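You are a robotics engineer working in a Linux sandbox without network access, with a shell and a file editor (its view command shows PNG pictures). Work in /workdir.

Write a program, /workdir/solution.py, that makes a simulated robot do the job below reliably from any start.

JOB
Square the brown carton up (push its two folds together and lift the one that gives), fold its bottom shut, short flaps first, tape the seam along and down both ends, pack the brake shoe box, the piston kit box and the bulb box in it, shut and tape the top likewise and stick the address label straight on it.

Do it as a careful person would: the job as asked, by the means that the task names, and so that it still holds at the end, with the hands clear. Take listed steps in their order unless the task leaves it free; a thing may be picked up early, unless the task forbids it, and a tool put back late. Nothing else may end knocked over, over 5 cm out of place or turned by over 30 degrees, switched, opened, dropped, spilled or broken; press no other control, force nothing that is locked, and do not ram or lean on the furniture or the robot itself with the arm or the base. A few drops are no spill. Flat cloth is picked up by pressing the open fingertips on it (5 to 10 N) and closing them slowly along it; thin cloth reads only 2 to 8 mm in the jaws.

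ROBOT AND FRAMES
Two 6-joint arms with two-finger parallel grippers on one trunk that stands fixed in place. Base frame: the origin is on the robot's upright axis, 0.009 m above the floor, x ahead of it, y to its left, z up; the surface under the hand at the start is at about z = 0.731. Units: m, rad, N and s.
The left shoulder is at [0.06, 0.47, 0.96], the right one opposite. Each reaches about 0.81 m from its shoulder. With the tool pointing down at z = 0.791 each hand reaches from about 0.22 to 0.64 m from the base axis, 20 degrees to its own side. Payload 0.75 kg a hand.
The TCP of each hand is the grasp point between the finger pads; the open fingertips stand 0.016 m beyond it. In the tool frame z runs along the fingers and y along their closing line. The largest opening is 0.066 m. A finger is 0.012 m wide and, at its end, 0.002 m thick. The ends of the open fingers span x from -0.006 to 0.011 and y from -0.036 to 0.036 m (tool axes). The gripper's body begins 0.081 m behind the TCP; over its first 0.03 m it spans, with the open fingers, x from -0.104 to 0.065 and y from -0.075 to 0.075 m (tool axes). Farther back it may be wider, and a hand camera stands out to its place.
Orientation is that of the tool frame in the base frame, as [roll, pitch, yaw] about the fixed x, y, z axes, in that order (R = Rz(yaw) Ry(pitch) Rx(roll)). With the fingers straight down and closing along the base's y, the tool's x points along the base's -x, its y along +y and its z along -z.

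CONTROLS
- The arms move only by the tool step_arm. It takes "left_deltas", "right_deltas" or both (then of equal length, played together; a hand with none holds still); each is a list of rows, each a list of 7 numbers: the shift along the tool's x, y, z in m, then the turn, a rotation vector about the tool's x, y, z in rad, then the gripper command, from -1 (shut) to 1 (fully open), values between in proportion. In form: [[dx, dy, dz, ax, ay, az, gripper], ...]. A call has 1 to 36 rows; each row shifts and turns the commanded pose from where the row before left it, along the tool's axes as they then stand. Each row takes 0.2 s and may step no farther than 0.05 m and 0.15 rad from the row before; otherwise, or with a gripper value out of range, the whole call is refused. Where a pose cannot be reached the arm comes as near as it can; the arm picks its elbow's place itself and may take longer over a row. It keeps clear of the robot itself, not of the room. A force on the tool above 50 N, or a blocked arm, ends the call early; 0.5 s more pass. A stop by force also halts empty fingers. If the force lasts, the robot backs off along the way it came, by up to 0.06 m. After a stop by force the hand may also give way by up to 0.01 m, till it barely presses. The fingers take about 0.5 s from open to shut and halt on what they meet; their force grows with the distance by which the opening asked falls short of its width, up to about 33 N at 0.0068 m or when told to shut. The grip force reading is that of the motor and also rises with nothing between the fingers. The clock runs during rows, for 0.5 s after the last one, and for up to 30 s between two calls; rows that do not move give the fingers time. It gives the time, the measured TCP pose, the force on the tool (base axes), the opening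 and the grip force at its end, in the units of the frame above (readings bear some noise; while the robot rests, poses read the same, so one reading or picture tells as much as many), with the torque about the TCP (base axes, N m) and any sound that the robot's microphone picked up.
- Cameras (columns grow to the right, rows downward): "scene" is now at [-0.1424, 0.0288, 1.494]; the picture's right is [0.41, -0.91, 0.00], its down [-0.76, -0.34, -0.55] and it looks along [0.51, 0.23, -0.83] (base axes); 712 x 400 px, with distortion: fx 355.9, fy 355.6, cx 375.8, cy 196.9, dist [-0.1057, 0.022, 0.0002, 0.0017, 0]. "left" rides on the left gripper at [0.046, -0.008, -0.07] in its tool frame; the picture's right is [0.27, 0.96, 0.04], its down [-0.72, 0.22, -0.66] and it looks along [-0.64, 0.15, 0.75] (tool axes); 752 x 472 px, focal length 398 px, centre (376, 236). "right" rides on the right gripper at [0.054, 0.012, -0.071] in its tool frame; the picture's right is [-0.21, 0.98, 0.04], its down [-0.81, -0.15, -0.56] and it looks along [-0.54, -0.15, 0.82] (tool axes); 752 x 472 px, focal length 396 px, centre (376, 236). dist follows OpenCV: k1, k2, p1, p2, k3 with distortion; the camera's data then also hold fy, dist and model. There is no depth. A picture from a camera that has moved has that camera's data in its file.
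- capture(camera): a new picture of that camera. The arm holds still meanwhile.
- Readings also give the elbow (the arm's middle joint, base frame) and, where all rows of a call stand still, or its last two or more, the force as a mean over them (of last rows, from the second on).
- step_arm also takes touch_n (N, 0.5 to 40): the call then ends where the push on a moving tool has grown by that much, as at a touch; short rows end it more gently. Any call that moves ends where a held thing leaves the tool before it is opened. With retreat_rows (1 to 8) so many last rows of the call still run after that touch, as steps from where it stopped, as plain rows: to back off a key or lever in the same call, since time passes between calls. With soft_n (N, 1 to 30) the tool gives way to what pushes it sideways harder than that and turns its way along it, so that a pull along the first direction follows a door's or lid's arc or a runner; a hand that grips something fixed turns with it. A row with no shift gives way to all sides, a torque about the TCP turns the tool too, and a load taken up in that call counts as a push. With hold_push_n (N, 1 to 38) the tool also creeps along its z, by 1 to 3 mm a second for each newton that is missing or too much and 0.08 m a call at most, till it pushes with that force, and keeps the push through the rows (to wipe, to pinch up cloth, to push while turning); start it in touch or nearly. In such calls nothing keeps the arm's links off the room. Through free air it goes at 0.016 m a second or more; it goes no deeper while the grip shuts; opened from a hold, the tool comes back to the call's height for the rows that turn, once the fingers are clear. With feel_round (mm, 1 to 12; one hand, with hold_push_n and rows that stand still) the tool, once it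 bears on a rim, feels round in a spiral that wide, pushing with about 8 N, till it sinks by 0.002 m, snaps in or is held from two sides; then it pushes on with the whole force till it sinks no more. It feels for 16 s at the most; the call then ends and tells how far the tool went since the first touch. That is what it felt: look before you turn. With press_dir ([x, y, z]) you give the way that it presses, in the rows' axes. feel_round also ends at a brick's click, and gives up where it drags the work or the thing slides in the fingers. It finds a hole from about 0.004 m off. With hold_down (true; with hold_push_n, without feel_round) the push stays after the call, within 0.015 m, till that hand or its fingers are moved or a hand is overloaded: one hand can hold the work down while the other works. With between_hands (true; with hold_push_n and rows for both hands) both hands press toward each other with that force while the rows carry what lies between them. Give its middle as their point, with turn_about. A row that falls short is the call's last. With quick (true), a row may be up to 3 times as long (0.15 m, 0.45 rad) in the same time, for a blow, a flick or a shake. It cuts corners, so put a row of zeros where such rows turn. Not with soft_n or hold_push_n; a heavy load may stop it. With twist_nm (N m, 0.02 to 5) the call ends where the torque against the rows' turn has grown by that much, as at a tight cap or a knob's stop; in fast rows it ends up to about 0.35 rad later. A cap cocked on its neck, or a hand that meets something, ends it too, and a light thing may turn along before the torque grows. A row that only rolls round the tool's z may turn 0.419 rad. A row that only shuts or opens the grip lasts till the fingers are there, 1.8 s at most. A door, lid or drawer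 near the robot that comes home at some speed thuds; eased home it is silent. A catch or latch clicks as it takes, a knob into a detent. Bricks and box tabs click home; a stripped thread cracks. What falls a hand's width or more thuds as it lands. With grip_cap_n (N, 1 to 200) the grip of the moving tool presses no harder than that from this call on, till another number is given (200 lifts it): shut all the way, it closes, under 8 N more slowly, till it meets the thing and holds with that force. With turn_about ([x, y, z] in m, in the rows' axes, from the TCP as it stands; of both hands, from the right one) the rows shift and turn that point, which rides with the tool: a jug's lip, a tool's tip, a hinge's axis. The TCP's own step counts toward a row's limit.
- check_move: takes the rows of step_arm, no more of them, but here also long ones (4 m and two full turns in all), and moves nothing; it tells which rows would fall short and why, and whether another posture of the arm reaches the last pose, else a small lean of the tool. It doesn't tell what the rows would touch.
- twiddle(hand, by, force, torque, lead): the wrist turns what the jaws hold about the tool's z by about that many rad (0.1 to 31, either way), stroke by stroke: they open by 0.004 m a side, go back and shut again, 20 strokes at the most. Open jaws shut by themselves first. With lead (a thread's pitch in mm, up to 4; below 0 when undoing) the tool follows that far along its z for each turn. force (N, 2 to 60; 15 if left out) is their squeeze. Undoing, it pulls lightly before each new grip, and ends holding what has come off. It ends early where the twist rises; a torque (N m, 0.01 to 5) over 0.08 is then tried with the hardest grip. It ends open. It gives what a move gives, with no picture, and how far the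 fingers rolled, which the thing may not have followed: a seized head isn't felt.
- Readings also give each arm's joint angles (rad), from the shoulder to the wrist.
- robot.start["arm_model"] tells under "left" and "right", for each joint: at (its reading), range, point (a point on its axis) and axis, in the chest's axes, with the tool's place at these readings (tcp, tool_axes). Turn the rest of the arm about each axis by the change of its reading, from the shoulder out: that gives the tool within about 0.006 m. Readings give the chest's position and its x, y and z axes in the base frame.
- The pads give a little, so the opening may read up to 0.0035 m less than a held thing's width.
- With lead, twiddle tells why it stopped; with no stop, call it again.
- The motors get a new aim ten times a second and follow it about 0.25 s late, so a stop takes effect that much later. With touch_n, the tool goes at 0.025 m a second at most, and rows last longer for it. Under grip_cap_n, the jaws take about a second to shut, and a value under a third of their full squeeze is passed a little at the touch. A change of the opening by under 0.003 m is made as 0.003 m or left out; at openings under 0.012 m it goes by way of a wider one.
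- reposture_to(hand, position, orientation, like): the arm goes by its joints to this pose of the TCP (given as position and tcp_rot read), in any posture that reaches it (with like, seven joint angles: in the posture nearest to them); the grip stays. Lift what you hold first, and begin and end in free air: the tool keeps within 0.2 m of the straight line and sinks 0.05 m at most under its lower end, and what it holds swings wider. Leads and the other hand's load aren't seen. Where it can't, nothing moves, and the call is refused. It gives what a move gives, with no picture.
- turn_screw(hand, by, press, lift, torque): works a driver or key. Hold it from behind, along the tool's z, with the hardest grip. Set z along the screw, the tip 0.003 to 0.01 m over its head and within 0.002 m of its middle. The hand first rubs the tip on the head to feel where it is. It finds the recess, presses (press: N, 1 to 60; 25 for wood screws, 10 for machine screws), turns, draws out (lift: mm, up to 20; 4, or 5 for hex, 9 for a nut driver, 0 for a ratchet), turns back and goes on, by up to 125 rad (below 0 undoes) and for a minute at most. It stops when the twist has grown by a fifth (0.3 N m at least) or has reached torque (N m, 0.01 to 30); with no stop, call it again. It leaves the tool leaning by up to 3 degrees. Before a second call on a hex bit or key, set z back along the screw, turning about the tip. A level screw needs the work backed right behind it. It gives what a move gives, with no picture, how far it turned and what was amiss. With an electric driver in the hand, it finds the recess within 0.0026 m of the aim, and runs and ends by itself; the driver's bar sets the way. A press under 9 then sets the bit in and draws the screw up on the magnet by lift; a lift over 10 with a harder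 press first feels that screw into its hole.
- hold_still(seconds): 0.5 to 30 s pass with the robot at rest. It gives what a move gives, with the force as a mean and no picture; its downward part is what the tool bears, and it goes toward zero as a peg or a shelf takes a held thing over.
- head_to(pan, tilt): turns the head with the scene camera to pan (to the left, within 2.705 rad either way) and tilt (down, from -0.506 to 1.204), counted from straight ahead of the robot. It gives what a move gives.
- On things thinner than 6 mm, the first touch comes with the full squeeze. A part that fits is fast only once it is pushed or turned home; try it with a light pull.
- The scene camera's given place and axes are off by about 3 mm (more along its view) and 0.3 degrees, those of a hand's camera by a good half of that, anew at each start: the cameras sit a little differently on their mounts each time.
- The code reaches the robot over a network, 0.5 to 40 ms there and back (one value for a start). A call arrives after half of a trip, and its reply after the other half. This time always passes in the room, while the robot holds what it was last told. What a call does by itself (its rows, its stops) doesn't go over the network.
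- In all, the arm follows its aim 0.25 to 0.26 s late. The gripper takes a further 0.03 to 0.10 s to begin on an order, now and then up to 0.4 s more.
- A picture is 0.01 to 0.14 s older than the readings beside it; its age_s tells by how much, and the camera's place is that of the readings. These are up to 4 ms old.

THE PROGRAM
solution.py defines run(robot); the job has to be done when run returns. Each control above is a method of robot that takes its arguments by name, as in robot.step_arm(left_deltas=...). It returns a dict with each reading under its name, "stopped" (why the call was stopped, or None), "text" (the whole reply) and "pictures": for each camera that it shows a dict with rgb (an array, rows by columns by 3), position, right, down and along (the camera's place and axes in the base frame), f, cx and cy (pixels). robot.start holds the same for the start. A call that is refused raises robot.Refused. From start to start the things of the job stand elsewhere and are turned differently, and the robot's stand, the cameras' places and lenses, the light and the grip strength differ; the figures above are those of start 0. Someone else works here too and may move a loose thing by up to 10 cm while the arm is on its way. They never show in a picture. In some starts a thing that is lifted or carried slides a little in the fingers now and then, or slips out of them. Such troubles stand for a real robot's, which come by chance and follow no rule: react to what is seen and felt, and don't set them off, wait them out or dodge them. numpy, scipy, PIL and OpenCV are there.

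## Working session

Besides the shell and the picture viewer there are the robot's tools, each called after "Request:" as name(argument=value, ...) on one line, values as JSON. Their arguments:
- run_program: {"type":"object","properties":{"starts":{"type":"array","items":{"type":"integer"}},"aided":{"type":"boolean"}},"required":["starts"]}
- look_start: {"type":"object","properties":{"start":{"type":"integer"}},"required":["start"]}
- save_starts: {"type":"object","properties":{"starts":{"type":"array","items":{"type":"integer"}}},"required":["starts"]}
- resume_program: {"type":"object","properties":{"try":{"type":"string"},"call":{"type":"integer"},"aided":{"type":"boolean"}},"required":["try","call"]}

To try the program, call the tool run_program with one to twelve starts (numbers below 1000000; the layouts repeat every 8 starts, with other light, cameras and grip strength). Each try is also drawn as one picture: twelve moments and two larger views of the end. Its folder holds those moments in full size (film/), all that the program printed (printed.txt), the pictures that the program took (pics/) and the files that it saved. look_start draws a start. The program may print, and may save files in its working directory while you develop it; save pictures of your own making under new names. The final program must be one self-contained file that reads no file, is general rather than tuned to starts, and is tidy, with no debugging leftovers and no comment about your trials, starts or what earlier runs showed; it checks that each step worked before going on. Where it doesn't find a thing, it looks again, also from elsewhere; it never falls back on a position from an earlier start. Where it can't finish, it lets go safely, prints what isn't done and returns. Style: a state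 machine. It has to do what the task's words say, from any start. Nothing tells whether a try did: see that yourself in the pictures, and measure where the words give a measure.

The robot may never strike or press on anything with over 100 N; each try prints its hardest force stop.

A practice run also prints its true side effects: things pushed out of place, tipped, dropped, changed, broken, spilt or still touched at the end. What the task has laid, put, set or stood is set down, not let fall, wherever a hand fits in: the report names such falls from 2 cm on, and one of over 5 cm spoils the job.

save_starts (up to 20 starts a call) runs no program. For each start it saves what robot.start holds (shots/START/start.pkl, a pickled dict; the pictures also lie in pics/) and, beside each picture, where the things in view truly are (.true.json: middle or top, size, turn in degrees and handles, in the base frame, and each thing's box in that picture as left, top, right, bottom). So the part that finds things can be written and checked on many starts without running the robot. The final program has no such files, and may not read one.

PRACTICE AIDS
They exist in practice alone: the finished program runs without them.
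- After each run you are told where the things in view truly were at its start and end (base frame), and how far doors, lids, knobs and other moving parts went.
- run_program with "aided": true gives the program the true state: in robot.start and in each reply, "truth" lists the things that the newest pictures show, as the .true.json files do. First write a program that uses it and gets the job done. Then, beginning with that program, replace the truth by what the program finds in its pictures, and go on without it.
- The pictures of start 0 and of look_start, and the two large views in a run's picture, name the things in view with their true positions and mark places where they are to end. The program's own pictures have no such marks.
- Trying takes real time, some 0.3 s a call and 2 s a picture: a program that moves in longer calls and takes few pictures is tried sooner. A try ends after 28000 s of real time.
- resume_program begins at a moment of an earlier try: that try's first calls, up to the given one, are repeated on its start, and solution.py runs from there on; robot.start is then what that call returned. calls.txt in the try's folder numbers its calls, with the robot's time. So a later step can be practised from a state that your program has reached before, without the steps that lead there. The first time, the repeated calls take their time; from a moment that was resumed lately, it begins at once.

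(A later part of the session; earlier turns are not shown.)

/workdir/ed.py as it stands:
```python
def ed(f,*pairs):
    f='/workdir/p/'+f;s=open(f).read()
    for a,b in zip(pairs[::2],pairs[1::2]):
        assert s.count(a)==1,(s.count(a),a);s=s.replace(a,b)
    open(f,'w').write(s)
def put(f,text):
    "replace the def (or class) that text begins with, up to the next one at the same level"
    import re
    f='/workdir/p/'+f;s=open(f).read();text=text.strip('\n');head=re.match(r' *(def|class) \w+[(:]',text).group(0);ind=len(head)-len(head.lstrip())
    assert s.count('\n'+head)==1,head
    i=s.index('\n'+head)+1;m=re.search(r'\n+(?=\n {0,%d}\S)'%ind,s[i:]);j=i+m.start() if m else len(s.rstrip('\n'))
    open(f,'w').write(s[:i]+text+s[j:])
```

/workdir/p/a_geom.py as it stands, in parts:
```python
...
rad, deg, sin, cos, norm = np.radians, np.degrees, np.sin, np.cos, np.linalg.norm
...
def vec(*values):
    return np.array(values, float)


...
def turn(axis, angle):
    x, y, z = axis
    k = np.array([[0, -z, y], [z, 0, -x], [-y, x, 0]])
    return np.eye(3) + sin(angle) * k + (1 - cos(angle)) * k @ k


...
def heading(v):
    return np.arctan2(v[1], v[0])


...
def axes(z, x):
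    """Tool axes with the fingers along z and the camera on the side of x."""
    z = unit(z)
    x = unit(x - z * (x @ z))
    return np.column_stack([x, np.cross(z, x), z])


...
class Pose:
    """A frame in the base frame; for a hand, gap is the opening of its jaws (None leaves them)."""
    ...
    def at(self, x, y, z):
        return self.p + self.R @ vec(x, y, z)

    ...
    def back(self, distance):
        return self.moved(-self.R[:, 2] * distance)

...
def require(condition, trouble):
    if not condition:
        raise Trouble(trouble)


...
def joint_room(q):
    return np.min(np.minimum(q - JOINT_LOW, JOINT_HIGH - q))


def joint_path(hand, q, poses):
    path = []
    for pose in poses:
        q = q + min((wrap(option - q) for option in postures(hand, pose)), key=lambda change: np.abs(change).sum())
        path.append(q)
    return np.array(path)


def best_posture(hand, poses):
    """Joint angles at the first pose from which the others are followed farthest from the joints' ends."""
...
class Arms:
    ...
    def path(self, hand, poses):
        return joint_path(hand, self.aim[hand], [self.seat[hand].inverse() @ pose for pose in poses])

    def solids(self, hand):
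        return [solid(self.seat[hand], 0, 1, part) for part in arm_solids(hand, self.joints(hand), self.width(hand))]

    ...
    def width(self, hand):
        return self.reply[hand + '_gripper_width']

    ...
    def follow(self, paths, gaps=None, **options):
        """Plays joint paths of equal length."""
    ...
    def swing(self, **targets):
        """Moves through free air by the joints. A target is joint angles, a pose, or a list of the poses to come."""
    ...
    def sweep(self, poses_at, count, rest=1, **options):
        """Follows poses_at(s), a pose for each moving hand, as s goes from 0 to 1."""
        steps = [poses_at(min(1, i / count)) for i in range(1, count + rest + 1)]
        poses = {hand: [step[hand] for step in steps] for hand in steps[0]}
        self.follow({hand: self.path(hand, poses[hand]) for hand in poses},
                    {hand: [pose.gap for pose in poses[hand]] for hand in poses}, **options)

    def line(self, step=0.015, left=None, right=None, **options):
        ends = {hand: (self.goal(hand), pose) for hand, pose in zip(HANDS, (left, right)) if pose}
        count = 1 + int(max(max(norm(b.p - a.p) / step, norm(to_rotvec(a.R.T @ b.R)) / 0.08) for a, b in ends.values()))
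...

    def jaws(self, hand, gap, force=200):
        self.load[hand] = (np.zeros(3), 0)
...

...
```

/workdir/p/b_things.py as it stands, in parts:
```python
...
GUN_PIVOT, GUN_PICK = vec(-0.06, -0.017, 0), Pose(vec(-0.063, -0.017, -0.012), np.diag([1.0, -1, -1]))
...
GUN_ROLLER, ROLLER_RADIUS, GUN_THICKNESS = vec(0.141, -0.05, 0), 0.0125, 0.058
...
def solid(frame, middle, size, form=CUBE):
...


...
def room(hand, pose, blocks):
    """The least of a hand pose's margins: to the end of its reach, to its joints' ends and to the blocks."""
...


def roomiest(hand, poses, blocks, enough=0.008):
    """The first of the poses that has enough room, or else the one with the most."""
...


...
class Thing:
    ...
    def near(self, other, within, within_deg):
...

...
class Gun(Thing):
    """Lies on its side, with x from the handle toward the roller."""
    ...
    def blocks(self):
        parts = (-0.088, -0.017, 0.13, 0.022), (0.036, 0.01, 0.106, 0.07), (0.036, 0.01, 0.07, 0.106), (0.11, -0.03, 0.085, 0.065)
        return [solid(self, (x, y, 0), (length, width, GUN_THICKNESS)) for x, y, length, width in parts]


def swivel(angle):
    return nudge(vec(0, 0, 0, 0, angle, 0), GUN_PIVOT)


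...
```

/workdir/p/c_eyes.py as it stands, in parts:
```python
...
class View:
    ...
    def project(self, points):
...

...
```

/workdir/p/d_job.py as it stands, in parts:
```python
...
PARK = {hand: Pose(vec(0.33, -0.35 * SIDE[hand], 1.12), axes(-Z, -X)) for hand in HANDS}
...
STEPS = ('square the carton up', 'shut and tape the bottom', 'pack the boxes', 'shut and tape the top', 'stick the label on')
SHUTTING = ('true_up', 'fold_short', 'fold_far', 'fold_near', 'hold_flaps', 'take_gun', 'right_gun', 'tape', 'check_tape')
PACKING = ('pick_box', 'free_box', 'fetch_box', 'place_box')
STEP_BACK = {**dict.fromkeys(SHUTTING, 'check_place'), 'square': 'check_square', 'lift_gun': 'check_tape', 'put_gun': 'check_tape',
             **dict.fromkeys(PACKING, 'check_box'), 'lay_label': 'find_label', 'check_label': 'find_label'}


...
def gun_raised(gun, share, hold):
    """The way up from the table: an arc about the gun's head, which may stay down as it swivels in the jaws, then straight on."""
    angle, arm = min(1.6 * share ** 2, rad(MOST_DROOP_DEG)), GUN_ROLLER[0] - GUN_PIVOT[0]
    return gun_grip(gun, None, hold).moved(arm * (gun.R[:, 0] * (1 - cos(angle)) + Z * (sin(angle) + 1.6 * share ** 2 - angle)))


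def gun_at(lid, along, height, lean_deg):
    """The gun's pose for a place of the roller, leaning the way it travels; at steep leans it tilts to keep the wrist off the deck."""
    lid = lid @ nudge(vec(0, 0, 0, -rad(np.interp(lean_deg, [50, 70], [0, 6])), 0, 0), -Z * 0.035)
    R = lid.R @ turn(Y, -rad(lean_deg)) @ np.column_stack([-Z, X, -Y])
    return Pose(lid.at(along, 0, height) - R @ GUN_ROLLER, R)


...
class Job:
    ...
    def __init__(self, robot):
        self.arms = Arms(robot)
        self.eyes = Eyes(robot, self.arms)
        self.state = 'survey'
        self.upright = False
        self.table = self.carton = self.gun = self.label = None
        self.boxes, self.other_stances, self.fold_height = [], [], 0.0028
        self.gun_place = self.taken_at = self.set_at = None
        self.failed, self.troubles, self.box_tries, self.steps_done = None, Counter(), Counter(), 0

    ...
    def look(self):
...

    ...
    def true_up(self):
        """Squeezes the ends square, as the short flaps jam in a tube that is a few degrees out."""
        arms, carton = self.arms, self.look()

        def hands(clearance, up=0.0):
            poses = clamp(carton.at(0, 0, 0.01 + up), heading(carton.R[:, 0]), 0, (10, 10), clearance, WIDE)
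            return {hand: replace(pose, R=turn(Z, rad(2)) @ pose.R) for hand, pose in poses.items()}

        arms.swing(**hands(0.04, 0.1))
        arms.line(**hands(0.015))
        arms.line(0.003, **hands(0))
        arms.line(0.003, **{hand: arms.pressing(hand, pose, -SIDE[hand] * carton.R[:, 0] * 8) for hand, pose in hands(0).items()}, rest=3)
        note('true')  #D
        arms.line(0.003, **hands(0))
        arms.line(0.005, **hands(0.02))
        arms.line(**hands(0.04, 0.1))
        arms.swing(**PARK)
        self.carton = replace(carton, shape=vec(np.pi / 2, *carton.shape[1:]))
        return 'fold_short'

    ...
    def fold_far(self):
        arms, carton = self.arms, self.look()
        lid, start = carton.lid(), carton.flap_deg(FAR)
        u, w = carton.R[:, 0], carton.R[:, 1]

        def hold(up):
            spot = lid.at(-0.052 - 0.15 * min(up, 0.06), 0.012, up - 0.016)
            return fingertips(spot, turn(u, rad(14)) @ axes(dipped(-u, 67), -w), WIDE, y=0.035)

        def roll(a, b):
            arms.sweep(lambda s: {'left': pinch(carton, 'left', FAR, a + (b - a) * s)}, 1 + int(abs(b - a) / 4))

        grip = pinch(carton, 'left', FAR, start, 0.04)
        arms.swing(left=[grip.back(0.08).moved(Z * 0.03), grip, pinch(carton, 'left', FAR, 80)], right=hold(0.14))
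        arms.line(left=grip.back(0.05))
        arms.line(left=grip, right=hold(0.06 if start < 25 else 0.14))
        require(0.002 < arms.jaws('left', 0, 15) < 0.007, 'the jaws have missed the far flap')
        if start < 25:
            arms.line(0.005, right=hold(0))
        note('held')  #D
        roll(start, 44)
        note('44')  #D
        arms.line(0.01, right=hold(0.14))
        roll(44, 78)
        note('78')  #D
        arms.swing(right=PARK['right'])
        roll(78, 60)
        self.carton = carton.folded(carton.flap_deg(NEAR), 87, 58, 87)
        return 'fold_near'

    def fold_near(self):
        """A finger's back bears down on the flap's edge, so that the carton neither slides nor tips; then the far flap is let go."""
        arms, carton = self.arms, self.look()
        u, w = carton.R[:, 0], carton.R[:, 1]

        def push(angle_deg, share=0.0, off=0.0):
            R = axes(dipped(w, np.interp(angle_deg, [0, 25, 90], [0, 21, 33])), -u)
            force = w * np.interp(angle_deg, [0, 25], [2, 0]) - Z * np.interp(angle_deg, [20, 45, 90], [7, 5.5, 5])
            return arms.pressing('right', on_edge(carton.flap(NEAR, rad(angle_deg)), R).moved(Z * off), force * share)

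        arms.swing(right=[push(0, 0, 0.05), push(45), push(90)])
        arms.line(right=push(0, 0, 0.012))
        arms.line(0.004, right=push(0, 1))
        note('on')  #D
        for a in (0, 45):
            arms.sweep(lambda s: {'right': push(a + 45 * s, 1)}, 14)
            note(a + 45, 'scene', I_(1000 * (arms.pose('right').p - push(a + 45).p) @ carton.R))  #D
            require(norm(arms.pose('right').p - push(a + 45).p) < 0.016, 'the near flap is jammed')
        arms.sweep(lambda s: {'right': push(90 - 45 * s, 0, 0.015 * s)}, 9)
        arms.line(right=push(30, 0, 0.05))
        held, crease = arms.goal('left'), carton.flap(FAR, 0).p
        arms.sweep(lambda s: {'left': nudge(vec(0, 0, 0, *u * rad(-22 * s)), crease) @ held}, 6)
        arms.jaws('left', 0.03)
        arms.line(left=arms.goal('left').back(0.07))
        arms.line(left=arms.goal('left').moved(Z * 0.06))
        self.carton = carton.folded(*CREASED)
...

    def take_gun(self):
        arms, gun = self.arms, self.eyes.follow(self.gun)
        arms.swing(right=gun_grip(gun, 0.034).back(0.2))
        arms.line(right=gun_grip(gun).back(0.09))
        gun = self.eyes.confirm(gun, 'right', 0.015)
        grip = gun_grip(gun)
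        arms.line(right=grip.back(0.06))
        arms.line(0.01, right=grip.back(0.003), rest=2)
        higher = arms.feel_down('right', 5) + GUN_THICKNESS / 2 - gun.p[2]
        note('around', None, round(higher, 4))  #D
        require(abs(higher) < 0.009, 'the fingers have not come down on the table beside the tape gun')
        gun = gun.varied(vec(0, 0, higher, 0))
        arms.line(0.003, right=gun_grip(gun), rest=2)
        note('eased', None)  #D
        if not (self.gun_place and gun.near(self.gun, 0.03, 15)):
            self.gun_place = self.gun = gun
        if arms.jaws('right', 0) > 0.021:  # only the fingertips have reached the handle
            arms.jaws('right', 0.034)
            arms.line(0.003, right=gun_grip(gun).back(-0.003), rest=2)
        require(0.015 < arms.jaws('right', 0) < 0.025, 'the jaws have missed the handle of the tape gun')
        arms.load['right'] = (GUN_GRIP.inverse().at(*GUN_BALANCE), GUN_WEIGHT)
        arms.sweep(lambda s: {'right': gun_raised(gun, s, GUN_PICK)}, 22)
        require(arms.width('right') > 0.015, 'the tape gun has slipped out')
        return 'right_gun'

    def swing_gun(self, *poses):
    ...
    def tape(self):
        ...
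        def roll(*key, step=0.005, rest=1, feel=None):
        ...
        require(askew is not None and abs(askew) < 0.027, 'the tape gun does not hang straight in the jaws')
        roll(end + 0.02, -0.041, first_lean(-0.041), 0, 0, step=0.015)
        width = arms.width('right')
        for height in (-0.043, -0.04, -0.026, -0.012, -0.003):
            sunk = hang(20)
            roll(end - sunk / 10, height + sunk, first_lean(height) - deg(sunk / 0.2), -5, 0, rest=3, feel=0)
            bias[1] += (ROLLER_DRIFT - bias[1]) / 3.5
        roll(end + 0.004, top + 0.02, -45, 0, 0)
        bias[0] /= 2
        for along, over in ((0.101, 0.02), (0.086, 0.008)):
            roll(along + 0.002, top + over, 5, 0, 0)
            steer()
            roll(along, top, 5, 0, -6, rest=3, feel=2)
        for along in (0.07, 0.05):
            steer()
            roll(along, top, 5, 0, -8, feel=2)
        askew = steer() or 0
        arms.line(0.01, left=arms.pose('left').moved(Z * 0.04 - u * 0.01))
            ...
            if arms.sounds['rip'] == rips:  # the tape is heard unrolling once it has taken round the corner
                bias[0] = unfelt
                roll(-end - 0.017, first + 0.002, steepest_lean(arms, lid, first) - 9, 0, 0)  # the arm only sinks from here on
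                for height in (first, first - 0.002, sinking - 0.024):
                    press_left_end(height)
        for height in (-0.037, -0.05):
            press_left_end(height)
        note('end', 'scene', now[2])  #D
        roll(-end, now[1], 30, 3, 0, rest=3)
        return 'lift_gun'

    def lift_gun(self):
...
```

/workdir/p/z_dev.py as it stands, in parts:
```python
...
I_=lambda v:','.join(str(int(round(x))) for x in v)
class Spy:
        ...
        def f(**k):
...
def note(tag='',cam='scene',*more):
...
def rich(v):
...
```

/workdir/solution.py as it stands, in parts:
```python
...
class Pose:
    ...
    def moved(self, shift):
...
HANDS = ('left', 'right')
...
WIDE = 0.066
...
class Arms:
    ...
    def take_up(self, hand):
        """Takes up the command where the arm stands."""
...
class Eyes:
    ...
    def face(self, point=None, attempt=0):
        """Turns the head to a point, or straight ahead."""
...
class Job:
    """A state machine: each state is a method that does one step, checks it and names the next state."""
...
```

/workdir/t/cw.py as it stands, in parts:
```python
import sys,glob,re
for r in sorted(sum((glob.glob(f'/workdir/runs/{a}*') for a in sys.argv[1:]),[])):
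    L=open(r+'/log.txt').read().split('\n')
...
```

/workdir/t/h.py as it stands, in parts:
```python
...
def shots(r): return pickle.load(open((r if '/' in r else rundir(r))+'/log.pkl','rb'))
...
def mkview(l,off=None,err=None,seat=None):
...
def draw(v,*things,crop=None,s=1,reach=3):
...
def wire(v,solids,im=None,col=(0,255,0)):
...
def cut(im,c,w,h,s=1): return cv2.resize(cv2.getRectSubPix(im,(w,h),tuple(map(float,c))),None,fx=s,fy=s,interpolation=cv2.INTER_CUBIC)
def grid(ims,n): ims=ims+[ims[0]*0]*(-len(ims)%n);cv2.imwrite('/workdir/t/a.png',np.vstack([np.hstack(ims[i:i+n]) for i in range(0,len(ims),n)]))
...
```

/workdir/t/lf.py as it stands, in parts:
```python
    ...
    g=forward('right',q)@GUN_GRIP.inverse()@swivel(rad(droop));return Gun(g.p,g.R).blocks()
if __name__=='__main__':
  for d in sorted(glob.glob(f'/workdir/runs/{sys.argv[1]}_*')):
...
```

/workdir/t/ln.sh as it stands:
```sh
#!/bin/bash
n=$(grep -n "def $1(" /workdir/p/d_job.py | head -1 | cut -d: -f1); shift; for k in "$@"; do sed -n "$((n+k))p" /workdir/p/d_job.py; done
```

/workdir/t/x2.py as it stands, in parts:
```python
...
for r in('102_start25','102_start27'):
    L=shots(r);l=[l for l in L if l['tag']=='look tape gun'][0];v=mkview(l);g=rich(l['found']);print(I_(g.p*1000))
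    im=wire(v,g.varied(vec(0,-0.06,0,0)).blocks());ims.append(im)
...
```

```bash
cd /workdir && cat > /tmp/e.py <<'E'
from ed import *
ed('b_things.py','''        return [solid(self, (x, y, 0), (length, width, GUN_THICKNESS)) for x, y, length, width in parts]
''','''        return [solid(self, (x, y, 0), (length, width, GUN_THICKNESS)) for x, y, length, width in parts]

    def on_edge(self):
        """As it stands on its tape roll and the end of its handle."""
        return replace(self, p=self.p + Z * 0.02, R=self.R @ turn(Y, rad(-22)) @ turn(X, rad(-90)))
''')
E
python3 - < /tmp/e.py; cat t/h.py | cut -c1-260; sed -n '/^def search/,/^def match/p;/^def locate/,/^def find_carton/p' p/c_eyes.py; for r in runs/154_start* runs/149_start*; do grep "look tape" $r/log.txt | grep -v confirm | sed -n '3,4p' | awk '{printf "%s %s  ", $5, $7}'; done
```

```text
import sys,types,pickle,glob,json,time,os,numpy as np
m=types.ModuleType('sol');sys.modules['sol']=m
exec(compile(''.join(open(f).read() for f in sorted(glob.glob('/workdir/p/*.py'))),'s','exec'),m.__dict__);from sol import *
sys.path.insert(0,'/workdir/t');from mont import mont
class Fake:
    def __init__(s,r): s.start=r
def rundir(r): return sorted(glob.glob('/workdir/runs/'+r+'*'))[-1]
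def shots(r): return pickle.load(open((r if '/' in r else rundir(r))+'/log.pkl','rb'))
from scipy.optimize import least_squares
def mkview(l,off=None,err=None,seat=None):
    a=Arms(Fake(l['r']));p=dict(l['pic'])
    if p['rgb'].ndim==1: p['rgb']=cv2.imdecode(p['rgb'],1)
    off=l.get('off') if off is None else off;err=l.get('err') if err is None else err
    if off: a.offset=off
    a.seat=seat or rich(l.get('seat')) or a.seat
    v=View(l['cam'],p,a,err[l['cam']] if err else np.zeros(6));v.raw=p['rgb'];return v
def draw(v,*things,crop=None,s=1,reach=3):
    im=v.raw[...,::-1].copy();im[v.blind>0]=im[v.blind>0]*0.7+np.array([50,0,0]);im=cv2.resize(im,None,fx=s,fy=s,interpolation=cv2.INTER_CUBIC if s>1 else cv2.INTER_AREA)
    for t in things:
        W,N=v.outline(t.solids())
        for p in v.project(W@np.vstack(t.solids())): cv2.circle(im,tuple(np.int32((p+.5)*s)),1,(0,0,255),-1)
        for p in v.edges(t,reach).pixels: cv2.circle(im,tuple(np.int32((p+.5)*s)),1,(0,255,0),-1)
    if crop:
        c=np.int32(v.project(things[0].p)*s);w,h=np.int32(np.array(crop)*s);im=cv2.getRectSubPix(im,(int(w),int(h)),(float(c[0]),float(c[1])))
    return im
def flat_truth(T):
    T={t['name'].replace('brown carton ',''):t for t in T} if isinstance(T,list) else T
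    u=level(rad(T['brown carton']['yaw']));u*=-np.sign(u[1]);R=np.column_stack([u,Z,np.cross(u,Z)])
    return Carton(vec(*T['brown carton']['centre'])+R@(level(rad(2))*0.075+Y*0.002),R,rad([2,0,0,0,0,0]))
def diff(a,b,per=np.pi): return f"d({I_((a.p-b.p)*1000)}) {deg(wrap(heading(a.R[:,0])-heading(b.R[:,0]),per)):.1f}"
def final(r,i=-1):
    sv,tr=pickle.load(open(rundir(r)+'/saves.pkl','rb'));a,b,c,T=pickle.loads(sv[i][2]);return rich(a),rich(b),rich(c),T
def cal76(n):
    "views, carton, and truth moved into the calibrated frame"
    off,err,seat,c=pickle.load(open('/workdir/t/cal76.pkl','rb'))[n];c=rich(c);L=shots(f'076_start{n}');V=[mkview(l,off,err,rich(seat)) for l in L];T=final(f'076_start{n}')[3]
    for v,l in zip(V,L): v.tag=l['tag']
    T={**json.load(open('/workdir/t/extra.json'))[str(n)],**T};t=flat_truth(T);G=Pose(c.p,c.R)@Pose(t.p,t.R).inverse()
    return V,c,{k:G@Pose(vec(*x['centre']),turn(Z,rad(x['yaw']))) for k,x in T.items() if x.get('yaw') is not None and 'centre' in x},T
def wire(v,solids,im=None,col=(0,255,0)):
    im=v.raw[...,::-1].copy() if im is None else im
    for s in solids: cv2.polylines(im,[cv2.convexHull(np.int32(v.project(s)*16))],True,col,1,cv2.LINE_AA,4)
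    return im
def cut(im,c,w,h,s=1): return cv2.resize(cv2.getRectSubPix(im,(w,h),tuple(map(float,c))),None,fx=s,fy=s,interpolation=cv2.INTER_CUBIC)
def grid(ims,n): ims=ims+[ims[0]*0]*(-len(ims)%n);cv2.imwrite('/workdir/t/a.png',np.vstack([np.hstack(ims[i:i+n]) for i in range(0,len(ims),n)]))
def gauge(L):
    "map from the true frame into the calibrated one, for a run that began with the survey"
    i=[i for i,l in enumerate(L) if l['tag']=='look carton'][0];c=rich(L[i]['job'])['carton'];t=flat_truth([t for l in L[:i+1] for t in l['truth']])
    return Pose(c.p,c.R)@Pose(t.p,t.R).inverse()
def search(view, thing, turns_deg, radius):
    """The thing moved to where, within a radius, its shape stands out best in its colour."""
    seen = np.float32(1 - view.blind)
    tint = np.clip(view.tint(thing), 0, 0.16) * seen
    zone = cv2.erode(view.cover([solid(Pose(thing.p, np.eye(3)), 0, (2 * radius, 2 * radius, 0), DRUM)]), None)
    best, found = -np.inf, thing
    for angle in rad(turns_deg):
        turned = thing.varied(vec(0, 0, 0, angle))
        inside = view.cover(turned.solids())
        whole = cv2.dilate(inside, np.ones((11, 11)))
        x, y, width, height = cv2.boundingRect(whole)
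        if not width:
            continue
        means = []
        for part, unseen in ((inside, 0), (whole - inside, 0.08)):
            kernel = np.float32(part[y:y + height, x:x + width]) / part.sum()
            total, share = (cv2.filter2D(image, -1, kernel, borderType=cv2.BORDER_CONSTANT) for image in (tint, seen))
            means.append((total + unseen * 0.2 * (1 - share)) / (0.2 + 0.8 * share))
        contrast = np.where(zone, means[0] - means[1], -np.inf)
        row, column = np.unravel_index(contrast.argmax(), contrast.shape)
        if contrast[row, column] > best:
            shift = vec(column - x - width // 2, row - y - height // 2)
            best, found = contrast[row, column], replace(turned, p=view.on_level(view.project(thing.p) + shift, thing.p[2]))
    return found


def refine(view, thing, *more_views):
    """Fits a thing's outline to pictures, and gives the share of the outline that is found there."""
    if isinstance(thing, Box):
        return match(view, thing)
    basis = np.diag(thing.spread)[np.nonzero(thing.spread)]
    x = np.zeros(len(basis))

    def misfit(values):
        corners = np.vstack(thing.varied(values @ basis).solids())
        return np.concatenate([edges.misfit(corners) for edges in found])

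    for close, distant in ((20, 8), (14, 6), (8, 4), (4, 2.5), (4, 2.5)):
        found = [each.edges(thing.varied(x @ basis), close if each.name in HANDS else distant) for each in (view, *more_views)]
        x = solve(misfit, x, (close if view.name in HANDS else distant) / 4)
    fitting = np.sum(np.abs(misfit(x)) < (2.5 if view.name in HANDS else 1.25))
    return thing.varied(x @ basis), fitting / max(20, sum(edges.sought for edges in found))


def match(view, box):
def locate(view, thing):
    """Seeks a thing on the part of the table around the place where it is thought to be."""
    thing = search(view, thing, range(-thing.turn_deg, thing.turn_deg + 1, 15), 0.29)
    return refine(view, search(view, thing, range(-9, 10, 3), 0.04))


def find_carton(view):
by(16,-12,-1) 0.78  by(104,-68,-3) 0.26  by(-2,-5,1) 0.98  by(-4,0,1) 0.96  by(1,-3,0) 0.99  by(0,-4,0) 0.82  by(2,0,1) 0.94  by(-9,3,0) 0.95  by(1,-7,-1) 0.98  by(0,0,-4) 0.96  by(8,-4,-1) 0.91  by(9,-1,-3) 0.92  by(5,0,0) 0.97  by(-6,-2,2) 0.85  by(-6,-9,-1) 0.97  by(7,-7,-3) 0.96  by(4,-5,-2) 0.96  by(-10,2,-1) 0.89  by(1,-4,-1) 0.98  by(-3,0,0) 0.94  by(-3,-4,0) 0.71  by(-5,-4,0) 0.90  
```

```bash
cd /workdir && cat > t/ge.py <<'E'
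import sys;sys.path.insert(0,'/workdir/t')
from h import *
from multiprocessing import Pool
def one(r):
    L=shots(r);out=[];ims=[]
    for i,l in enumerate(L):
        if l['tag']=='look tape gun' and l['cam']=='scene' and len(out)<5:
            v=mkview(l);g=rich(l['guess']);t=time.process_time()
            fits=[(*f(v,x),x) for f in(refine,locate) for x in (g,g.on_edge())]
            b=max(fits,key=lambda fit: fit[1]-2*min(0.06,norm(fit[0].p-fit[2].p)))
            out.append(f"{i}:{I_([f[1]*100 for f in fits])}"+(f" EDGE {I_(b[0].p*1000)} {deg(heading(b[0].R[:,0])):.0f} {time.process_time()-t:.1f}s" if b[0].R[2,2]<.5 else ''))
            if b[0].R[2,2]<.5: ims.append(cut(wire(v,b[0].solids()),v.project(b[0].p),130,130,3))
    if ims: grid(ims,3)
    return r.split('/')[-1]+' '+' '.join(out)
if __name__=='__main__':
    print('\n'.join(Pool(4).map(one,[d for a in sys.argv[1:] for d in sorted(glob.glob(f'/workdir/runs/{a}*'))])))
E
python3 t/ge.py 154 149
```

```text
154_start126 16:14,14,81,31 37:80,35,80,35 45:78,38,78,32 108:13,49,26,92 EDGE 485,-528,786 -27 2.9s 109:13,48,29,89 EDGE 481,-533,786 -27 2.9s
154_start52 18:25,7,96,63 39:96,36,96,63 102:98,36,98,56
154_start68 16:13,3,97,40 37:97,34,97,37 100:96,36,96,41
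154_start69 18:99,29,99,80 39:99,80,99,80 102:99,80,99,81
154_start70 16:17,15,84,32 37:83,36,83,33 100:82,36,82,33
154_start71 16:7,11,94,46 37:94,47,94,47 114:94,40,94,40
154_start72 18:24,14,100,51 39:98,38,98,54 106:95,34,93,39
154_start73 20:9,3,100,86 41:87,84,87,79 107:98,84,98,84
154_start74 18:7,16,98,47 39:96,42,96,45 102:96,39,96,47
154_start75 20:16,15,91,37 44:77,41,77,42 54:91,43,91,43 120:92,46,92,46
149_start101 18:99,46,98,79 39:96,79,96,79 102:98,79,98,79
149_start112 18:24,8,100,46 39:100,39,100,34 99:85,38,85,52 112:97,40,97,41
149_start51 20:11,16,99,41 41:80,43,80,38 101:96,44,96,46
149_start52 18:25,7,96,58 39:96,36,96,61 107:96,36,96,51
149_start64 18:22,12,96,46 39:94,36,94,39 99:89,39,89,39
149_start65 20:6,2,98,91 41:86,30,86,82 101:98,77,98,78
149_start66 18:8,14,98,46 44:95,36,95,46 113:94,38,94,39
149_start67 20:13,17,82,38 41:65,42,65,42 42:71,40,71,42 102:90,47,90,46
```

View /workdir/t/a.png

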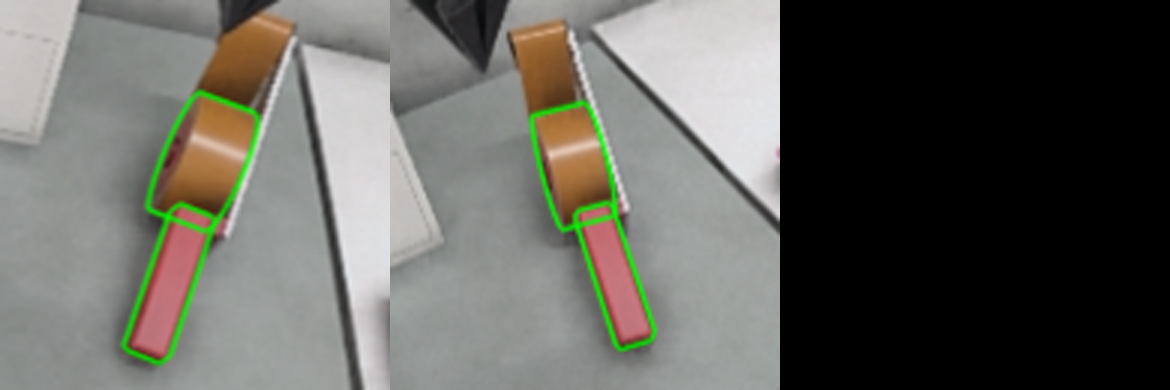

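```bash
cd /workdir && cat > /tmp/x.py <<'E'
import sys;sys.path.insert(0,'/workdir/t')
from h import *
ims=[]
for r,i in(('149_start67',41),('149_start67',42),('154_start75',44),('154_start126',45)):
    l=shots(r)[i];v=mkview(l);f=rich(l['found']);ims.append(draw(v,f,crop=(110,110),s=3))
grid(ims,4)
for name,p,yaw in (('154',(0.485,-0.528),-27),('150',(0.572,-0.48),50),('a',(0.42,-0.47),0),('b',(0.45,-0.35),-90),('c',(0.45,-0.35),90),('d',(0.4,-0.4),180),('e',(0.38,-0.3),30)):
    g=Gun(vec(*p,0.766),turn(Z,rad(yaw))).on_edge();o=[]
    for way in(1,-1):
        grip=Pose(g.at(-0.07,-0.017,0),axes(g.R[:,1],way*g.R[:,0]),0.05)
        P=[Pose(grip.p+g.R[:,2]*0.03*s,turn(g.R[:,0],rad(45)*s)@grip.R,0.05) for s in np.linspace(0,1,7)];P=[P[0].back(0.08),*P,P[-1].back(0.08)]
        Q=joint_path('right',best_posture('right',P),P);o.append(f"{joint_room(Q):.2f} {min(room('right',x,[]) for x in P):.3f} {I_(deg(Q[1]))} {I_(deg(Q[-2]))}")
    print(name,*o,sep=' | ')
E
python3 /tmp/x.py; sed -n '/^def axes/,/^def /p' p/a_geom.py
```

```text
154 | 0.66 0.053 2,19,133,-50,14,-104 -21,29,135,-78,-44,-98 | 0.66 0.110 2,19,133,-50,14,76 -21,29,135,-78,-44,82
150 | 0.05 0.005 -16,35,99,32,41,90 -19,60,61,31,99,96 | 0.05 0.005 -16,35,99,32,41,-90 -19,60,61,31,99,-84
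a | -1.63 -0.015 0,11,150,0,-3,180 -25,28,139,-106,-51,257 | 0.44 0.073 0,11,150,0,-3,0 -25,28,139,-106,-51,77
b | 0.52 0.086 34,40,89,-20,65,-45 41,36,115,-89,42,20 | 0.22 0.086 34,40,89,160,-65,-45 41,36,115,91,-42,20
c | 0.21 0.036 -4,29,111,31,46,63 0,52,79,15,97,76 | 0.21 0.036 -4,29,111,31,46,-117 0,52,79,15,97,-104
d | 0.31 0.051 8,43,83,3,76,7 21,51,80,-34,87,26 | 0.03 0.005 8,43,83,3,76,-173 21,51,80,-34,87,-154
e | -1.64 0.007 27,11,149,-29,-3,206 2,28,138,-109,-52,259 | 0.45 0.054 27,11,149,-29,-3,26 2,28,138,-109,-52,79
def axes(z, x):
    """Tool axes with the fingers along z and the camera on the side of x."""
    z = unit(z)
    x = unit(x - z * (x @ z))
    return np.column_stack([x, np.cross(z, x), z])


def dipped(direction, dip_deg):
```

View /workdir/t/a.png

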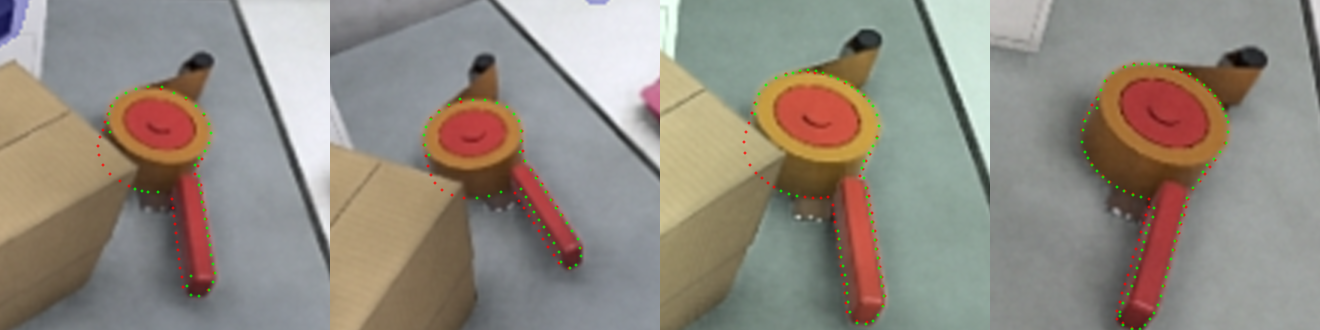

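```bash
cd /workdir && cat > /tmp/e.py <<'E'
from ed import *
ed('d_job.py',
"""SHUTTING = ('true_up', 'fold_short', 'fold_far', 'fold_near', 'hold_flaps', 'take_gun', 'right_gun', 'tape', 'check_tape')
""","""SHUTTING = ('true_up', 'fold_short', 'fold_far', 'fold_near', 'hold_flaps', 'take_gun', 'check_tape')
TAPING = ('right_gun', 'tape', 'lift_gun', 'put_gun', 'fetch_gun')
""",
"""STEP_BACK = {**dict.fromkeys(SHUTTING, 'check_place'), 'square': 'check_square', 'lift_gun': 'check_tape', 'put_gun': 'check_tape',
             **dict.fromkeys(PACKING, 'check_box'), 'lay_label': 'find_label', 'check_label': 'find_label'}
""","""STEP_BACK = {**dict.fromkeys(SHUTTING, 'check_place'), **dict.fromkeys(TAPING, 'check_gun'), **dict.fromkeys(PACKING, 'check_box'),
             'square': 'check_square', 'check_gun': 'fetch_gun', 'lay_label': 'find_label', 'check_label': 'find_label'}
""",
"""def gun_at(lid,""",'''def gun_laying(gun, way):
    """The right hand's poses, from above the gun till clear of it, as it rolls a gun that stands on edge past its balance."""
    grip = Pose(gun.at(-0.08, -0.017, 0), axes(-Z, way * gun.R[:, 0]), 0.054)
    rolled = [Pose(grip.p + gun.R[:, 2] * 0.03 * s, turn(gun.R[:, 0], rad(45) * s) @ grip.R) for s in (0.5, 1)]
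    return [grip.back(0.14), grip, *rolled, rolled[1].back(0.08)]


def gun_at(lid,''',
"""        self.upright = False
        self.table""","""        self.upright = self.taped = False
        self.table""",
"""    def take_gun(self):
        arms, gun = self.arms, self.eyes.follow(self.gun)
        arms.swing(""",'''    def take_gun(self):
        self.taped, gun = False, self.grasp_gun(self.find_gun())
        if not (self.gun_place and gun.near(self.gun, 0.035, 18)):
            self.gun_place = gun
        self.gun = gun
        return 'right_gun'

    def find_gun(self, *other_stances):
        return self.eyes.follow(self.gun, *other_stances, masks=self.carton.solids())

    def grasp_gun(self, gun):
        """Shuts the right hand on the handle, and gives the gun as seen from close by."""
        arms = self.arms
        arms.swing(''',
"""        if not (self.gun_place and gun.near(self.gun, 0.03, 15)):
            self.gun_place = self.gun = gun
""","",
"""        arms.sweep(lambda s: {'right': gun_raised(gun, s, GUN_PICK)}, 22)
        require(arms.width('right') > 0.015, 'the tape gun has slipped out')
        return 'right_gun'
""","""        return gun

    def raise_gun(self, gun):
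        self.arms.sweep(lambda s: {'right': gun_raised(gun, s, GUN_PICK)}, 22)
        require(self.arms.width('right') > 0.015, 'the tape gun has slipped out')
""",
"""        arms, carton = self.arms, self.look()
        first = roomiest('right', [gun_beside""","""        self.raise_gun(self.gun)
        arms, carton = self.arms, self.look()
        first = roomiest('right', [gun_beside""",
"""        bias[0] /= 2
""","""        bias[0] = min(bias[0], 0) / 2
""",
"""        roll(-end, now[1], 30, 3, 0, rest=3)
        return""","""        roll(-end, now[1], 30, 3, 0, rest=3)
        self.taped = True
        return""",
"""        arms.swing(right=PARK['right'])
        return 'check_tape'
""",'''        arms.swing(right=PARK['right'])
        return 'check_gun'

    def check_gun(self):
        require(self.find_gun().near(self.gun, 0.028, 14), 'the tape gun does not lie in its place')
        return 'check_tape' if self.taped else 'check_place'

    def fetch_gun(self):
        """After a slip the gun may lie out of place, or stand on edge and have to be laid on its side first."""
        arms, gun = self.arms, self.find_gun(self.gun.on_edge())
        if gun.R[2, 2] > 0.5:
            self.raise_gun(self.grasp_gun(gun))
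            return 'put_gun'
        poses = max((gun_laying(gun, way) for way in (1, -1)),
                    key=lambda poses: min(0.2, joint_room(joint_path('right', best_posture('right', poses), poses))))
        arms.swing(right=poses)
        arms.line(0.01, right=poses[1])
        require(arms.jaws('right', 0) > 0.025, 'the jaws have missed the handle of the tape gun')
        note('gripped')  #D
        for pose in poses[2:4]:
            arms.line(0.003, right=pose)
        note('rolled')  #D
        arms.jaws('right', 0.054)
        note('opened')  #D
        arms.line(0.005, right=poses[4])
        arms.line(right=poses[0])
        arms.swing(right=PARK['right'])
        self.find_gun()
        return 'check_gun'
''')
E
python3 - < /tmp/e.py; sed -i 's/^        self.find_gun()\n//' p/d_job.py; python3 - <<'E'
s=open('/workdir/p/d_job.py').read().replace("        self.find_gun()\n        return 'check_gun'","        return 'check_gun'");open('/workdir/p/d_job.py','w').write(s)
E
./mk2 -r 154_start126 -i 20 -state check_gun -t 4 -stop check_place -w 'red tape gun'
```

```text
resume 154_start126 call 312 check_tape
built 2018 lines
```

Request:
resume_program(try="154_start126", call=312, aided=true)

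```text
start 126: the program ran to its end; ended at 661 s after 1 calls; force stops 0; side effects: none; picture: runs/156_start126/film.png
truly, at the start (base frame, m): brown carton middle [0.451, -0.105, 0.737], turned -105.0 degrees; brake shoe box middle [0.476, 0.147, 0.758], turned 62.0 degrees; brown carton inside top [0.408, -0.094, 0.814], turned -105.0 degrees; piston kit box middle [0.391, 0.169, 0.759], turned 65.0 degrees; bulb box middle [0.555, 0.093, 0.756], turned -115.0 degrees; address label middle [0.657, 0.089, 0.81], turned -105.0 degrees; brown carton front bottom flap middle [0.365, -0.082, 0.737], turned to 0.0 degrees (shut 90.0, open 0.0); brown carton back bottom flap middle [0.327, -0.227, 0.746], turned to 0.0 degrees (shut 90.0, open 0.0); brown carton left bottom flap middle [0.378, -0.049, 0.744], turned to 0.0 degrees (shut 90.0, open 0.0); brown carton back wall middle [0.413, -0.25, 0.746], turned to 178.0 degrees (shut 90.0, open 0.0); brown carton left wall middle [0.46, -0.071, 0.744], turned to 2.0 degrees (shut 90.0, open 0.0); brown carton left top flap middle [0.542, -0.092, 0.744], turned to 0.0 degrees (shut 90.0, open 0.0); brown carton front top flap middle [0.537, -0.127, 0.737], turned to 0.0 degrees (shut 90.0, open 0.0); brown carton back top flap middle [0.499, -0.272, 0.746], turned to 0.0 degrees (shut 90.0, open 0.0)
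truly, at the end (base frame, m): brown carton middle [0.321, -0.147, 0.862], turned -59.0 degrees; brake shoe box middle [0.476, 0.152, 0.758], turned 62.0 degrees; brown carton inside top [0.387, -0.107, 0.906], turned -59.0 degrees; piston kit box middle [0.391, 0.169, 0.759], turned 65.0 degrees; bulb box middle [0.555, 0.093, 0.756], turned -115.0 degrees; address label middle [0.657, 0.089, 0.81], turned -105.0 degrees; brown carton right bottom flap middle [0.425, -0.17, 0.909], turned to 90.0 degrees (shut 90.0, open 0.0); brown carton front bottom flap middle [0.354, -0.127, 0.912], turned to 90.2 degrees (shut 90.0, open 0.0); brown carton right wall middle [0.445, -0.203, 0.862], turned to 89.5 degrees (shut 90.0, open 0.0); brown carton back bottom flap middle [0.42, -0.087, 0.912], turned to 90.3 degrees (shut 90.0, open 0.0); brown carton left bottom flap middle [0.348, -0.044, 0.909], turned to 90.0 degrees (shut 90.0, open 0.0); brown carton right top flap middle [0.445, -0.203, 0.777], turned to 0.0 degrees (shut 90.0, open 0.0); red tape gun middle [0.407, -0.478, 0.764], turned -28.0 degrees; brown carton front top flap middle [0.321, -0.146, 0.773], turned to 0.7 degrees (shut 90.0, open 0.0); brown carton back wall middle [0.453, -0.068, 0.862], turned to 90.5 degrees (shut 90.0, open 0.0); brown carton left wall middle [0.329, -0.012, 0.862], turned to 89.5 degrees (shut 90.0, open 0.0)
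truly, parts that move: brown carton front bottom flap turns from 90 (shut) to 0 (open) degrees: 0 at the start, 0 to 90.2 on the way, 90.2 at the end; brown carton back bottom flap turns from 90 (shut) to 0 (open) degrees: 0 at the start, 0 to 90.3 on the way, 90.3 at the end; brown carton left bottom flap turns from 90 (shut) to 0 (open) degrees: 0 at the start, 0 to 90 on the way, 90 at the end; brown carton back wall turns from 90 (shut) to 0 (open) degrees: 178 at the start, 90.5 to 178 on the way, 90.5 at the end; brown carton left wall turns from 90 (shut) to 0 (open) degrees: 2 at the start, 2 to 89.5 on the way, 89.5 at the end; brown carton left top flap turns from 90 (shut) to 0 (open) degrees: 0 at the start, 0 to 0 on the way, -0 at the end; brown carton front top flap turns from 90 (shut) to 0 (open) degrees: 0 at the start, 0 to 0.7 on the way, 0.7 at the end; brown carton back top flap turns from 90 (shut) to 0 (open) degrees: 0 at the start, 0 to 1.2 on the way, 1.2 at the end
```

```bash
cd /workdir && tail -3 runs/155_start126/calls.txt; cat > t/probe_edge.py <<'E'
def _go(self):
    a=self.arms
    for h in HANDS: a.take_up(h)
    a.line(right=a.pose('right').back(0.2));a.swing(**PARK);self.eyes.face()
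    return 'check_gun'
Job.go=_go
E
./mk2 -r 154_start126 -i 20 -state go -t 4 -stop check_place -w 'red tape gun' && cat t/probe_edge.py >> solution.py
```

```text
341 657.2 s capture
342 657.2 s capture
343 657.2 s capture
resume 154_start126 call 312 check_tape
built 2018 lines
```

Request:
resume_program(try="155_start126", call=340, aided=true)

```text
start 126: the program ran to its end; ended at 670 s after 6 calls; force stops 0; side effects: none; picture: runs/157_start126/film.png
truly, at the start (base frame, m): brown carton middle [0.451, -0.105, 0.737], turned -105.0 degrees; brake shoe box middle [0.476, 0.147, 0.758], turned 62.0 degrees; brown carton inside top [0.408, -0.094, 0.814], turned -105.0 degrees; piston kit box middle [0.391, 0.169, 0.759], turned 65.0 degrees; bulb box middle [0.555, 0.093, 0.756], turned -115.0 degrees; address label middle [0.657, 0.089, 0.81], turned -105.0 degrees; brown carton front bottom flap middle [0.365, -0.082, 0.737], turned to 0.0 degrees (shut 90.0, open 0.0); brown carton back bottom flap middle [0.327, -0.227, 0.746], turned to 0.0 degrees (shut 90.0, open 0.0); brown carton left bottom flap middle [0.378, -0.049, 0.744], turned to 0.0 degrees (shut 90.0, open 0.0); brown carton back wall middle [0.413, -0.25, 0.746], turned to 178.0 degrees (shut 90.0, open 0.0); brown carton left wall middle [0.46, -0.071, 0.744], turned to 2.0 degrees (shut 90.0, open 0.0); brown carton left top flap middle [0.542, -0.092, 0.744], turned to 0.0 degrees (shut 90.0, open 0.0); brown carton front top flap middle [0.537, -0.127, 0.737], turned to 0.0 degrees (shut 90.0, open 0.0); brown carton back top flap middle [0.499, -0.272, 0.746], turned to 0.0 degrees (shut 90.0, open 0.0)
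truly, at the end (base frame, m): brown carton middle [0.321, -0.147, 0.862], turned -59.0 degrees; brake shoe box middle [0.476, 0.152, 0.758], turned 62.0 degrees; brown carton inside top [0.387, -0.107, 0.906], turned -59.0 degrees; piston kit box middle [0.391, 0.169, 0.759], turned 65.0 degrees; bulb box middle [0.555, 0.093, 0.756], turned -115.0 degrees; address label middle [0.657, 0.089, 0.81], turned -105.0 degrees; brown carton right bottom flap middle [0.425, -0.17, 0.909], turned to 90.0 degrees (shut 90.0, open 0.0); brown carton front bottom flap middle [0.354, -0.127, 0.912], turned to 90.2 degrees (shut 90.0, open 0.0); brown carton right wall middle [0.445, -0.203, 0.862], turned to 89.5 degrees (shut 90.0, open 0.0); brown carton back bottom flap middle [0.42, -0.087, 0.912], turned to 90.3 degrees (shut 90.0, open 0.0); brown carton left bottom flap middle [0.348, -0.044, 0.909], turned to 90.0 degrees (shut 90.0, open 0.0); brown carton right top flap middle [0.445, -0.203, 0.777], turned to 0.0 degrees (shut 90.0, open 0.0); red tape gun middle [0.404, -0.479, 0.764], turned -27.0 degrees; brown carton front top flap middle [0.321, -0.146, 0.773], turned to 0.7 degrees (shut 90.0, open 0.0); brown carton back wall middle [0.453, -0.068, 0.862], turned to 90.5 degrees (shut 90.0, open 0.0); brown carton left wall middle [0.329, -0.012, 0.862], turned to 89.5 degrees (shut 90.0, open 0.0)
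truly, parts that move: brown carton front bottom flap turns from 90 (shut) to 0 (open) degrees: 0 at the start, 0 to 90.2 on the way, 90.2 at the end; brown carton back bottom flap turns from 90 (shut) to 0 (open) degrees: 0 at the start, 0 to 90.3 on the way, 90.3 at the end; brown carton left bottom flap turns from 90 (shut) to 0 (open) degrees: 0 at the start, 0 to 90 on the way, 90 at the end; brown carton back wall turns from 90 (shut) to 0 (open) degrees: 178 at the start, 90.5 to 178 on the way, 90.5 at the end; brown carton left wall turns from 90 (shut) to 0 (open) degrees: 2 at the start, 2 to 89.5 on the way, 89.5 at the end; brown carton left top flap turns from 90 (shut) to 0 (open) degrees: 0 at the start, 0 to 0 on the way, -0 at the end; brown carton front top flap turns from 90 (shut) to 0 (open) degrees: 0 at the start, 0 to 0.7 on the way, 0.7 at the end; brown carton back top flap turns from 90 (shut) to 0 (open) degrees: 0 at the start, 0 to 1.2 on the way, 1.2 at the end
```

```bash
cd /workdir && cat runs/157_start126/log.txt | sed 's/sq[0-9]* //; s/b[bflr][0-9][0-9]* //g' | cut -c1-200
```

```text
== 0 go call 312 t=657
== 1 check_gun call 317 t=670
  [0] look tape (413,-478,766,-27) by(-4,-3,1) 0 0.83 l(330,350,1121) lag(0,0,-1) F(-4,1,-2) w0 r(331,-350,1121) lag(-1,0,-1) F(3,0,-4) w34 | red(404,-479,764)-27/0
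== 2 check_place call 318 t=670
```

```bash
cd /workdir && ./mk2 -r 154_start126 -i 19 -t 4 -stop check_place -w 'red tape gun'
```

```text
resume 154_start126 call 298 put_gun
built 2018 lines
```

Request:
resume_program(try="154_start126", call=298, aided=true)

```text
start 126: the program ran to its end; ended at 661 s after 15 calls; force stops 0; side effects: none; picture: runs/158_start126/film.png
truly, at the start (base frame, m): brown carton middle [0.451, -0.105, 0.737], turned -105.0 degrees; brake shoe box middle [0.476, 0.147, 0.758], turned 62.0 degrees; brown carton inside top [0.408, -0.094, 0.814], turned -105.0 degrees; piston kit box middle [0.391, 0.169, 0.759], turned 65.0 degrees; bulb box middle [0.555, 0.093, 0.756], turned -115.0 degrees; address label middle [0.657, 0.089, 0.81], turned -105.0 degrees; brown carton front bottom flap middle [0.365, -0.082, 0.737], turned to 0.0 degrees (shut 90.0, open 0.0); brown carton back bottom flap middle [0.327, -0.227, 0.746], turned to 0.0 degrees (shut 90.0, open 0.0); brown carton left bottom flap middle [0.378, -0.049, 0.744], turned to 0.0 degrees (shut 90.0, open 0.0); brown carton back wall middle [0.413, -0.25, 0.746], turned to 178.0 degrees (shut 90.0, open 0.0); brown carton left wall middle [0.46, -0.071, 0.744], turned to 2.0 degrees (shut 90.0, open 0.0); brown carton left top flap middle [0.542, -0.092, 0.744], turned to 0.0 degrees (shut 90.0, open 0.0); brown carton front top flap middle [0.537, -0.127, 0.737], turned to 0.0 degrees (shut 90.0, open 0.0); brown carton back top flap middle [0.499, -0.272, 0.746], turned to 0.0 degrees (shut 90.0, open 0.0)
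truly, at the end (base frame, m): brown carton middle [0.321, -0.147, 0.862], turned -59.0 degrees; brake shoe box middle [0.476, 0.152, 0.758], turned 62.0 degrees; brown carton inside top [0.387, -0.107, 0.906], turned -59.0 degrees; piston kit box middle [0.391, 0.169, 0.759], turned 65.0 degrees; bulb box middle [0.555, 0.093, 0.756], turned -115.0 degrees; address label middle [0.657, 0.089, 0.81], turned -105.0 degrees; brown carton right bottom flap middle [0.425, -0.17, 0.909], turned to 90.0 degrees (shut 90.0, open 0.0); brown carton front bottom flap middle [0.354, -0.127, 0.912], turned to 90.2 degrees (shut 90.0, open 0.0); brown carton right wall middle [0.445, -0.203, 0.862], turned to 89.5 degrees (shut 90.0, open 0.0); brown carton back bottom flap middle [0.42, -0.087, 0.912], turned to 90.3 degrees (shut 90.0, open 0.0); brown carton left bottom flap middle [0.348, -0.044, 0.909], turned to 90.0 degrees (shut 90.0, open 0.0); brown carton right top flap middle [0.445, -0.203, 0.777], turned to 0.0 degrees (shut 90.0, open 0.0); red tape gun middle [0.411, -0.478, 0.764], turned -28.0 degrees; brown carton front top flap middle [0.321, -0.146, 0.773], turned to 0.7 degrees (shut 90.0, open 0.0); brown carton back wall middle [0.453, -0.068, 0.862], turned to 90.5 degrees (shut 90.0, open 0.0); brown carton left wall middle [0.329, -0.012, 0.862], turned to 89.5 degrees (shut 90.0, open 0.0)
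truly, parts that move: brown carton front bottom flap turns from 90 (shut) to 0 (open) degrees: 0 at the start, 0 to 90.2 on the way, 90.2 at the end; brown carton back bottom flap turns from 90 (shut) to 0 (open) degrees: 0 at the start, 0 to 90.3 on the way, 90.3 at the end; brown carton left bottom flap turns from 90 (shut) to 0 (open) degrees: 0 at the start, 0 to 90 on the way, 90 at the end; brown carton back wall turns from 90 (shut) to 0 (open) degrees: 178 at the start, 90.5 to 178 on the way, 90.5 at the end; brown carton left wall turns from 90 (shut) to 0 (open) degrees: 2 at the start, 2 to 89.5 on the way, 89.5 at the end; brown carton left top flap turns from 90 (shut) to 0 (open) degrees: 0 at the start, 0 to 0 on the way, -0 at the end; brown carton front top flap turns from 90 (shut) to 0 (open) degrees: 0 at the start, 0 to 0.7 on the way, 0.7 at the end; brown carton back top flap turns from 90 (shut) to 0 (open) degrees: 0 at the start, 0 to 1.2 on the way, 1.2 at the end
```

```bash
cd /workdir && cat runs/158_start126/log.txt | sed 's/sq[0-9]* //; s/b[bflr][0-9][0-9]* //g' | cut -c1-200
```

```text
== 0 put_gun call 298 t=620
  inhand 
  inhand 
  inhand 
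== 1 check_gun call 312 t=661
  [0] look tape (419,-477,766,-28) by(3,-2,0) 0 0.80 l(330,349,1120) lag(0,1,0) F(8,-4,4) w0 r(330,-352,1120) lag(0,2,0) F(1,0,-5) w33 | red(411,-478,764)-28/0
== 2 check_place call 313 t=661
```

```bash
cd /workdir && cat > t/probe_edge.py <<'E'
def _go(self):
    a=self.arms;g=self.gun_place=self.gun=self.find_gun()
    def P(way):
        grip=Pose(g.at(-0.08,-0.017,-0.008),axes(-Z,way*g.R[:,0]),0.04)
        r=[Pose(grip.p+Z*0.035*s+g.R[:,0]*0.05*s,turn(g.R[:,1],-rad(10)*s)@turn(g.R[:,0],-rad(80)*s)@grip.R) for s in(.25,.5,.75,1)]
        return [grip.back(.14),grip,*r,r[-1].back(.07)]
    p=max((P(w) for w in(1,-1)),key=lambda p:joint_room(joint_path('right',best_posture('right',p),p)))
    a.swing(right=p);a.line(0.01,right=p[1]);a.jaws('right',0)
    for x in p[2:6]: a.line(0.004,right=x)
    note('up');a.line(0.004,right=p[5].moved(-Z*0.012));a.jaws('right',WIDE);note('open');a.line(0.005,right=p[6].moved(-Z*0.012));a.line(right=p[6].moved(Z*0.2));a.swing(**PARK)
    return 'check_gun'
Job.go=_go
E
./mk2 -r 154_start126 -i 1 -state go -t 4 -stop check_place -w 'red tape gun' && cat t/probe_edge.py >> solution.py
```

```text
resume 154_start126 call 45 square
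built 2018 lines
```

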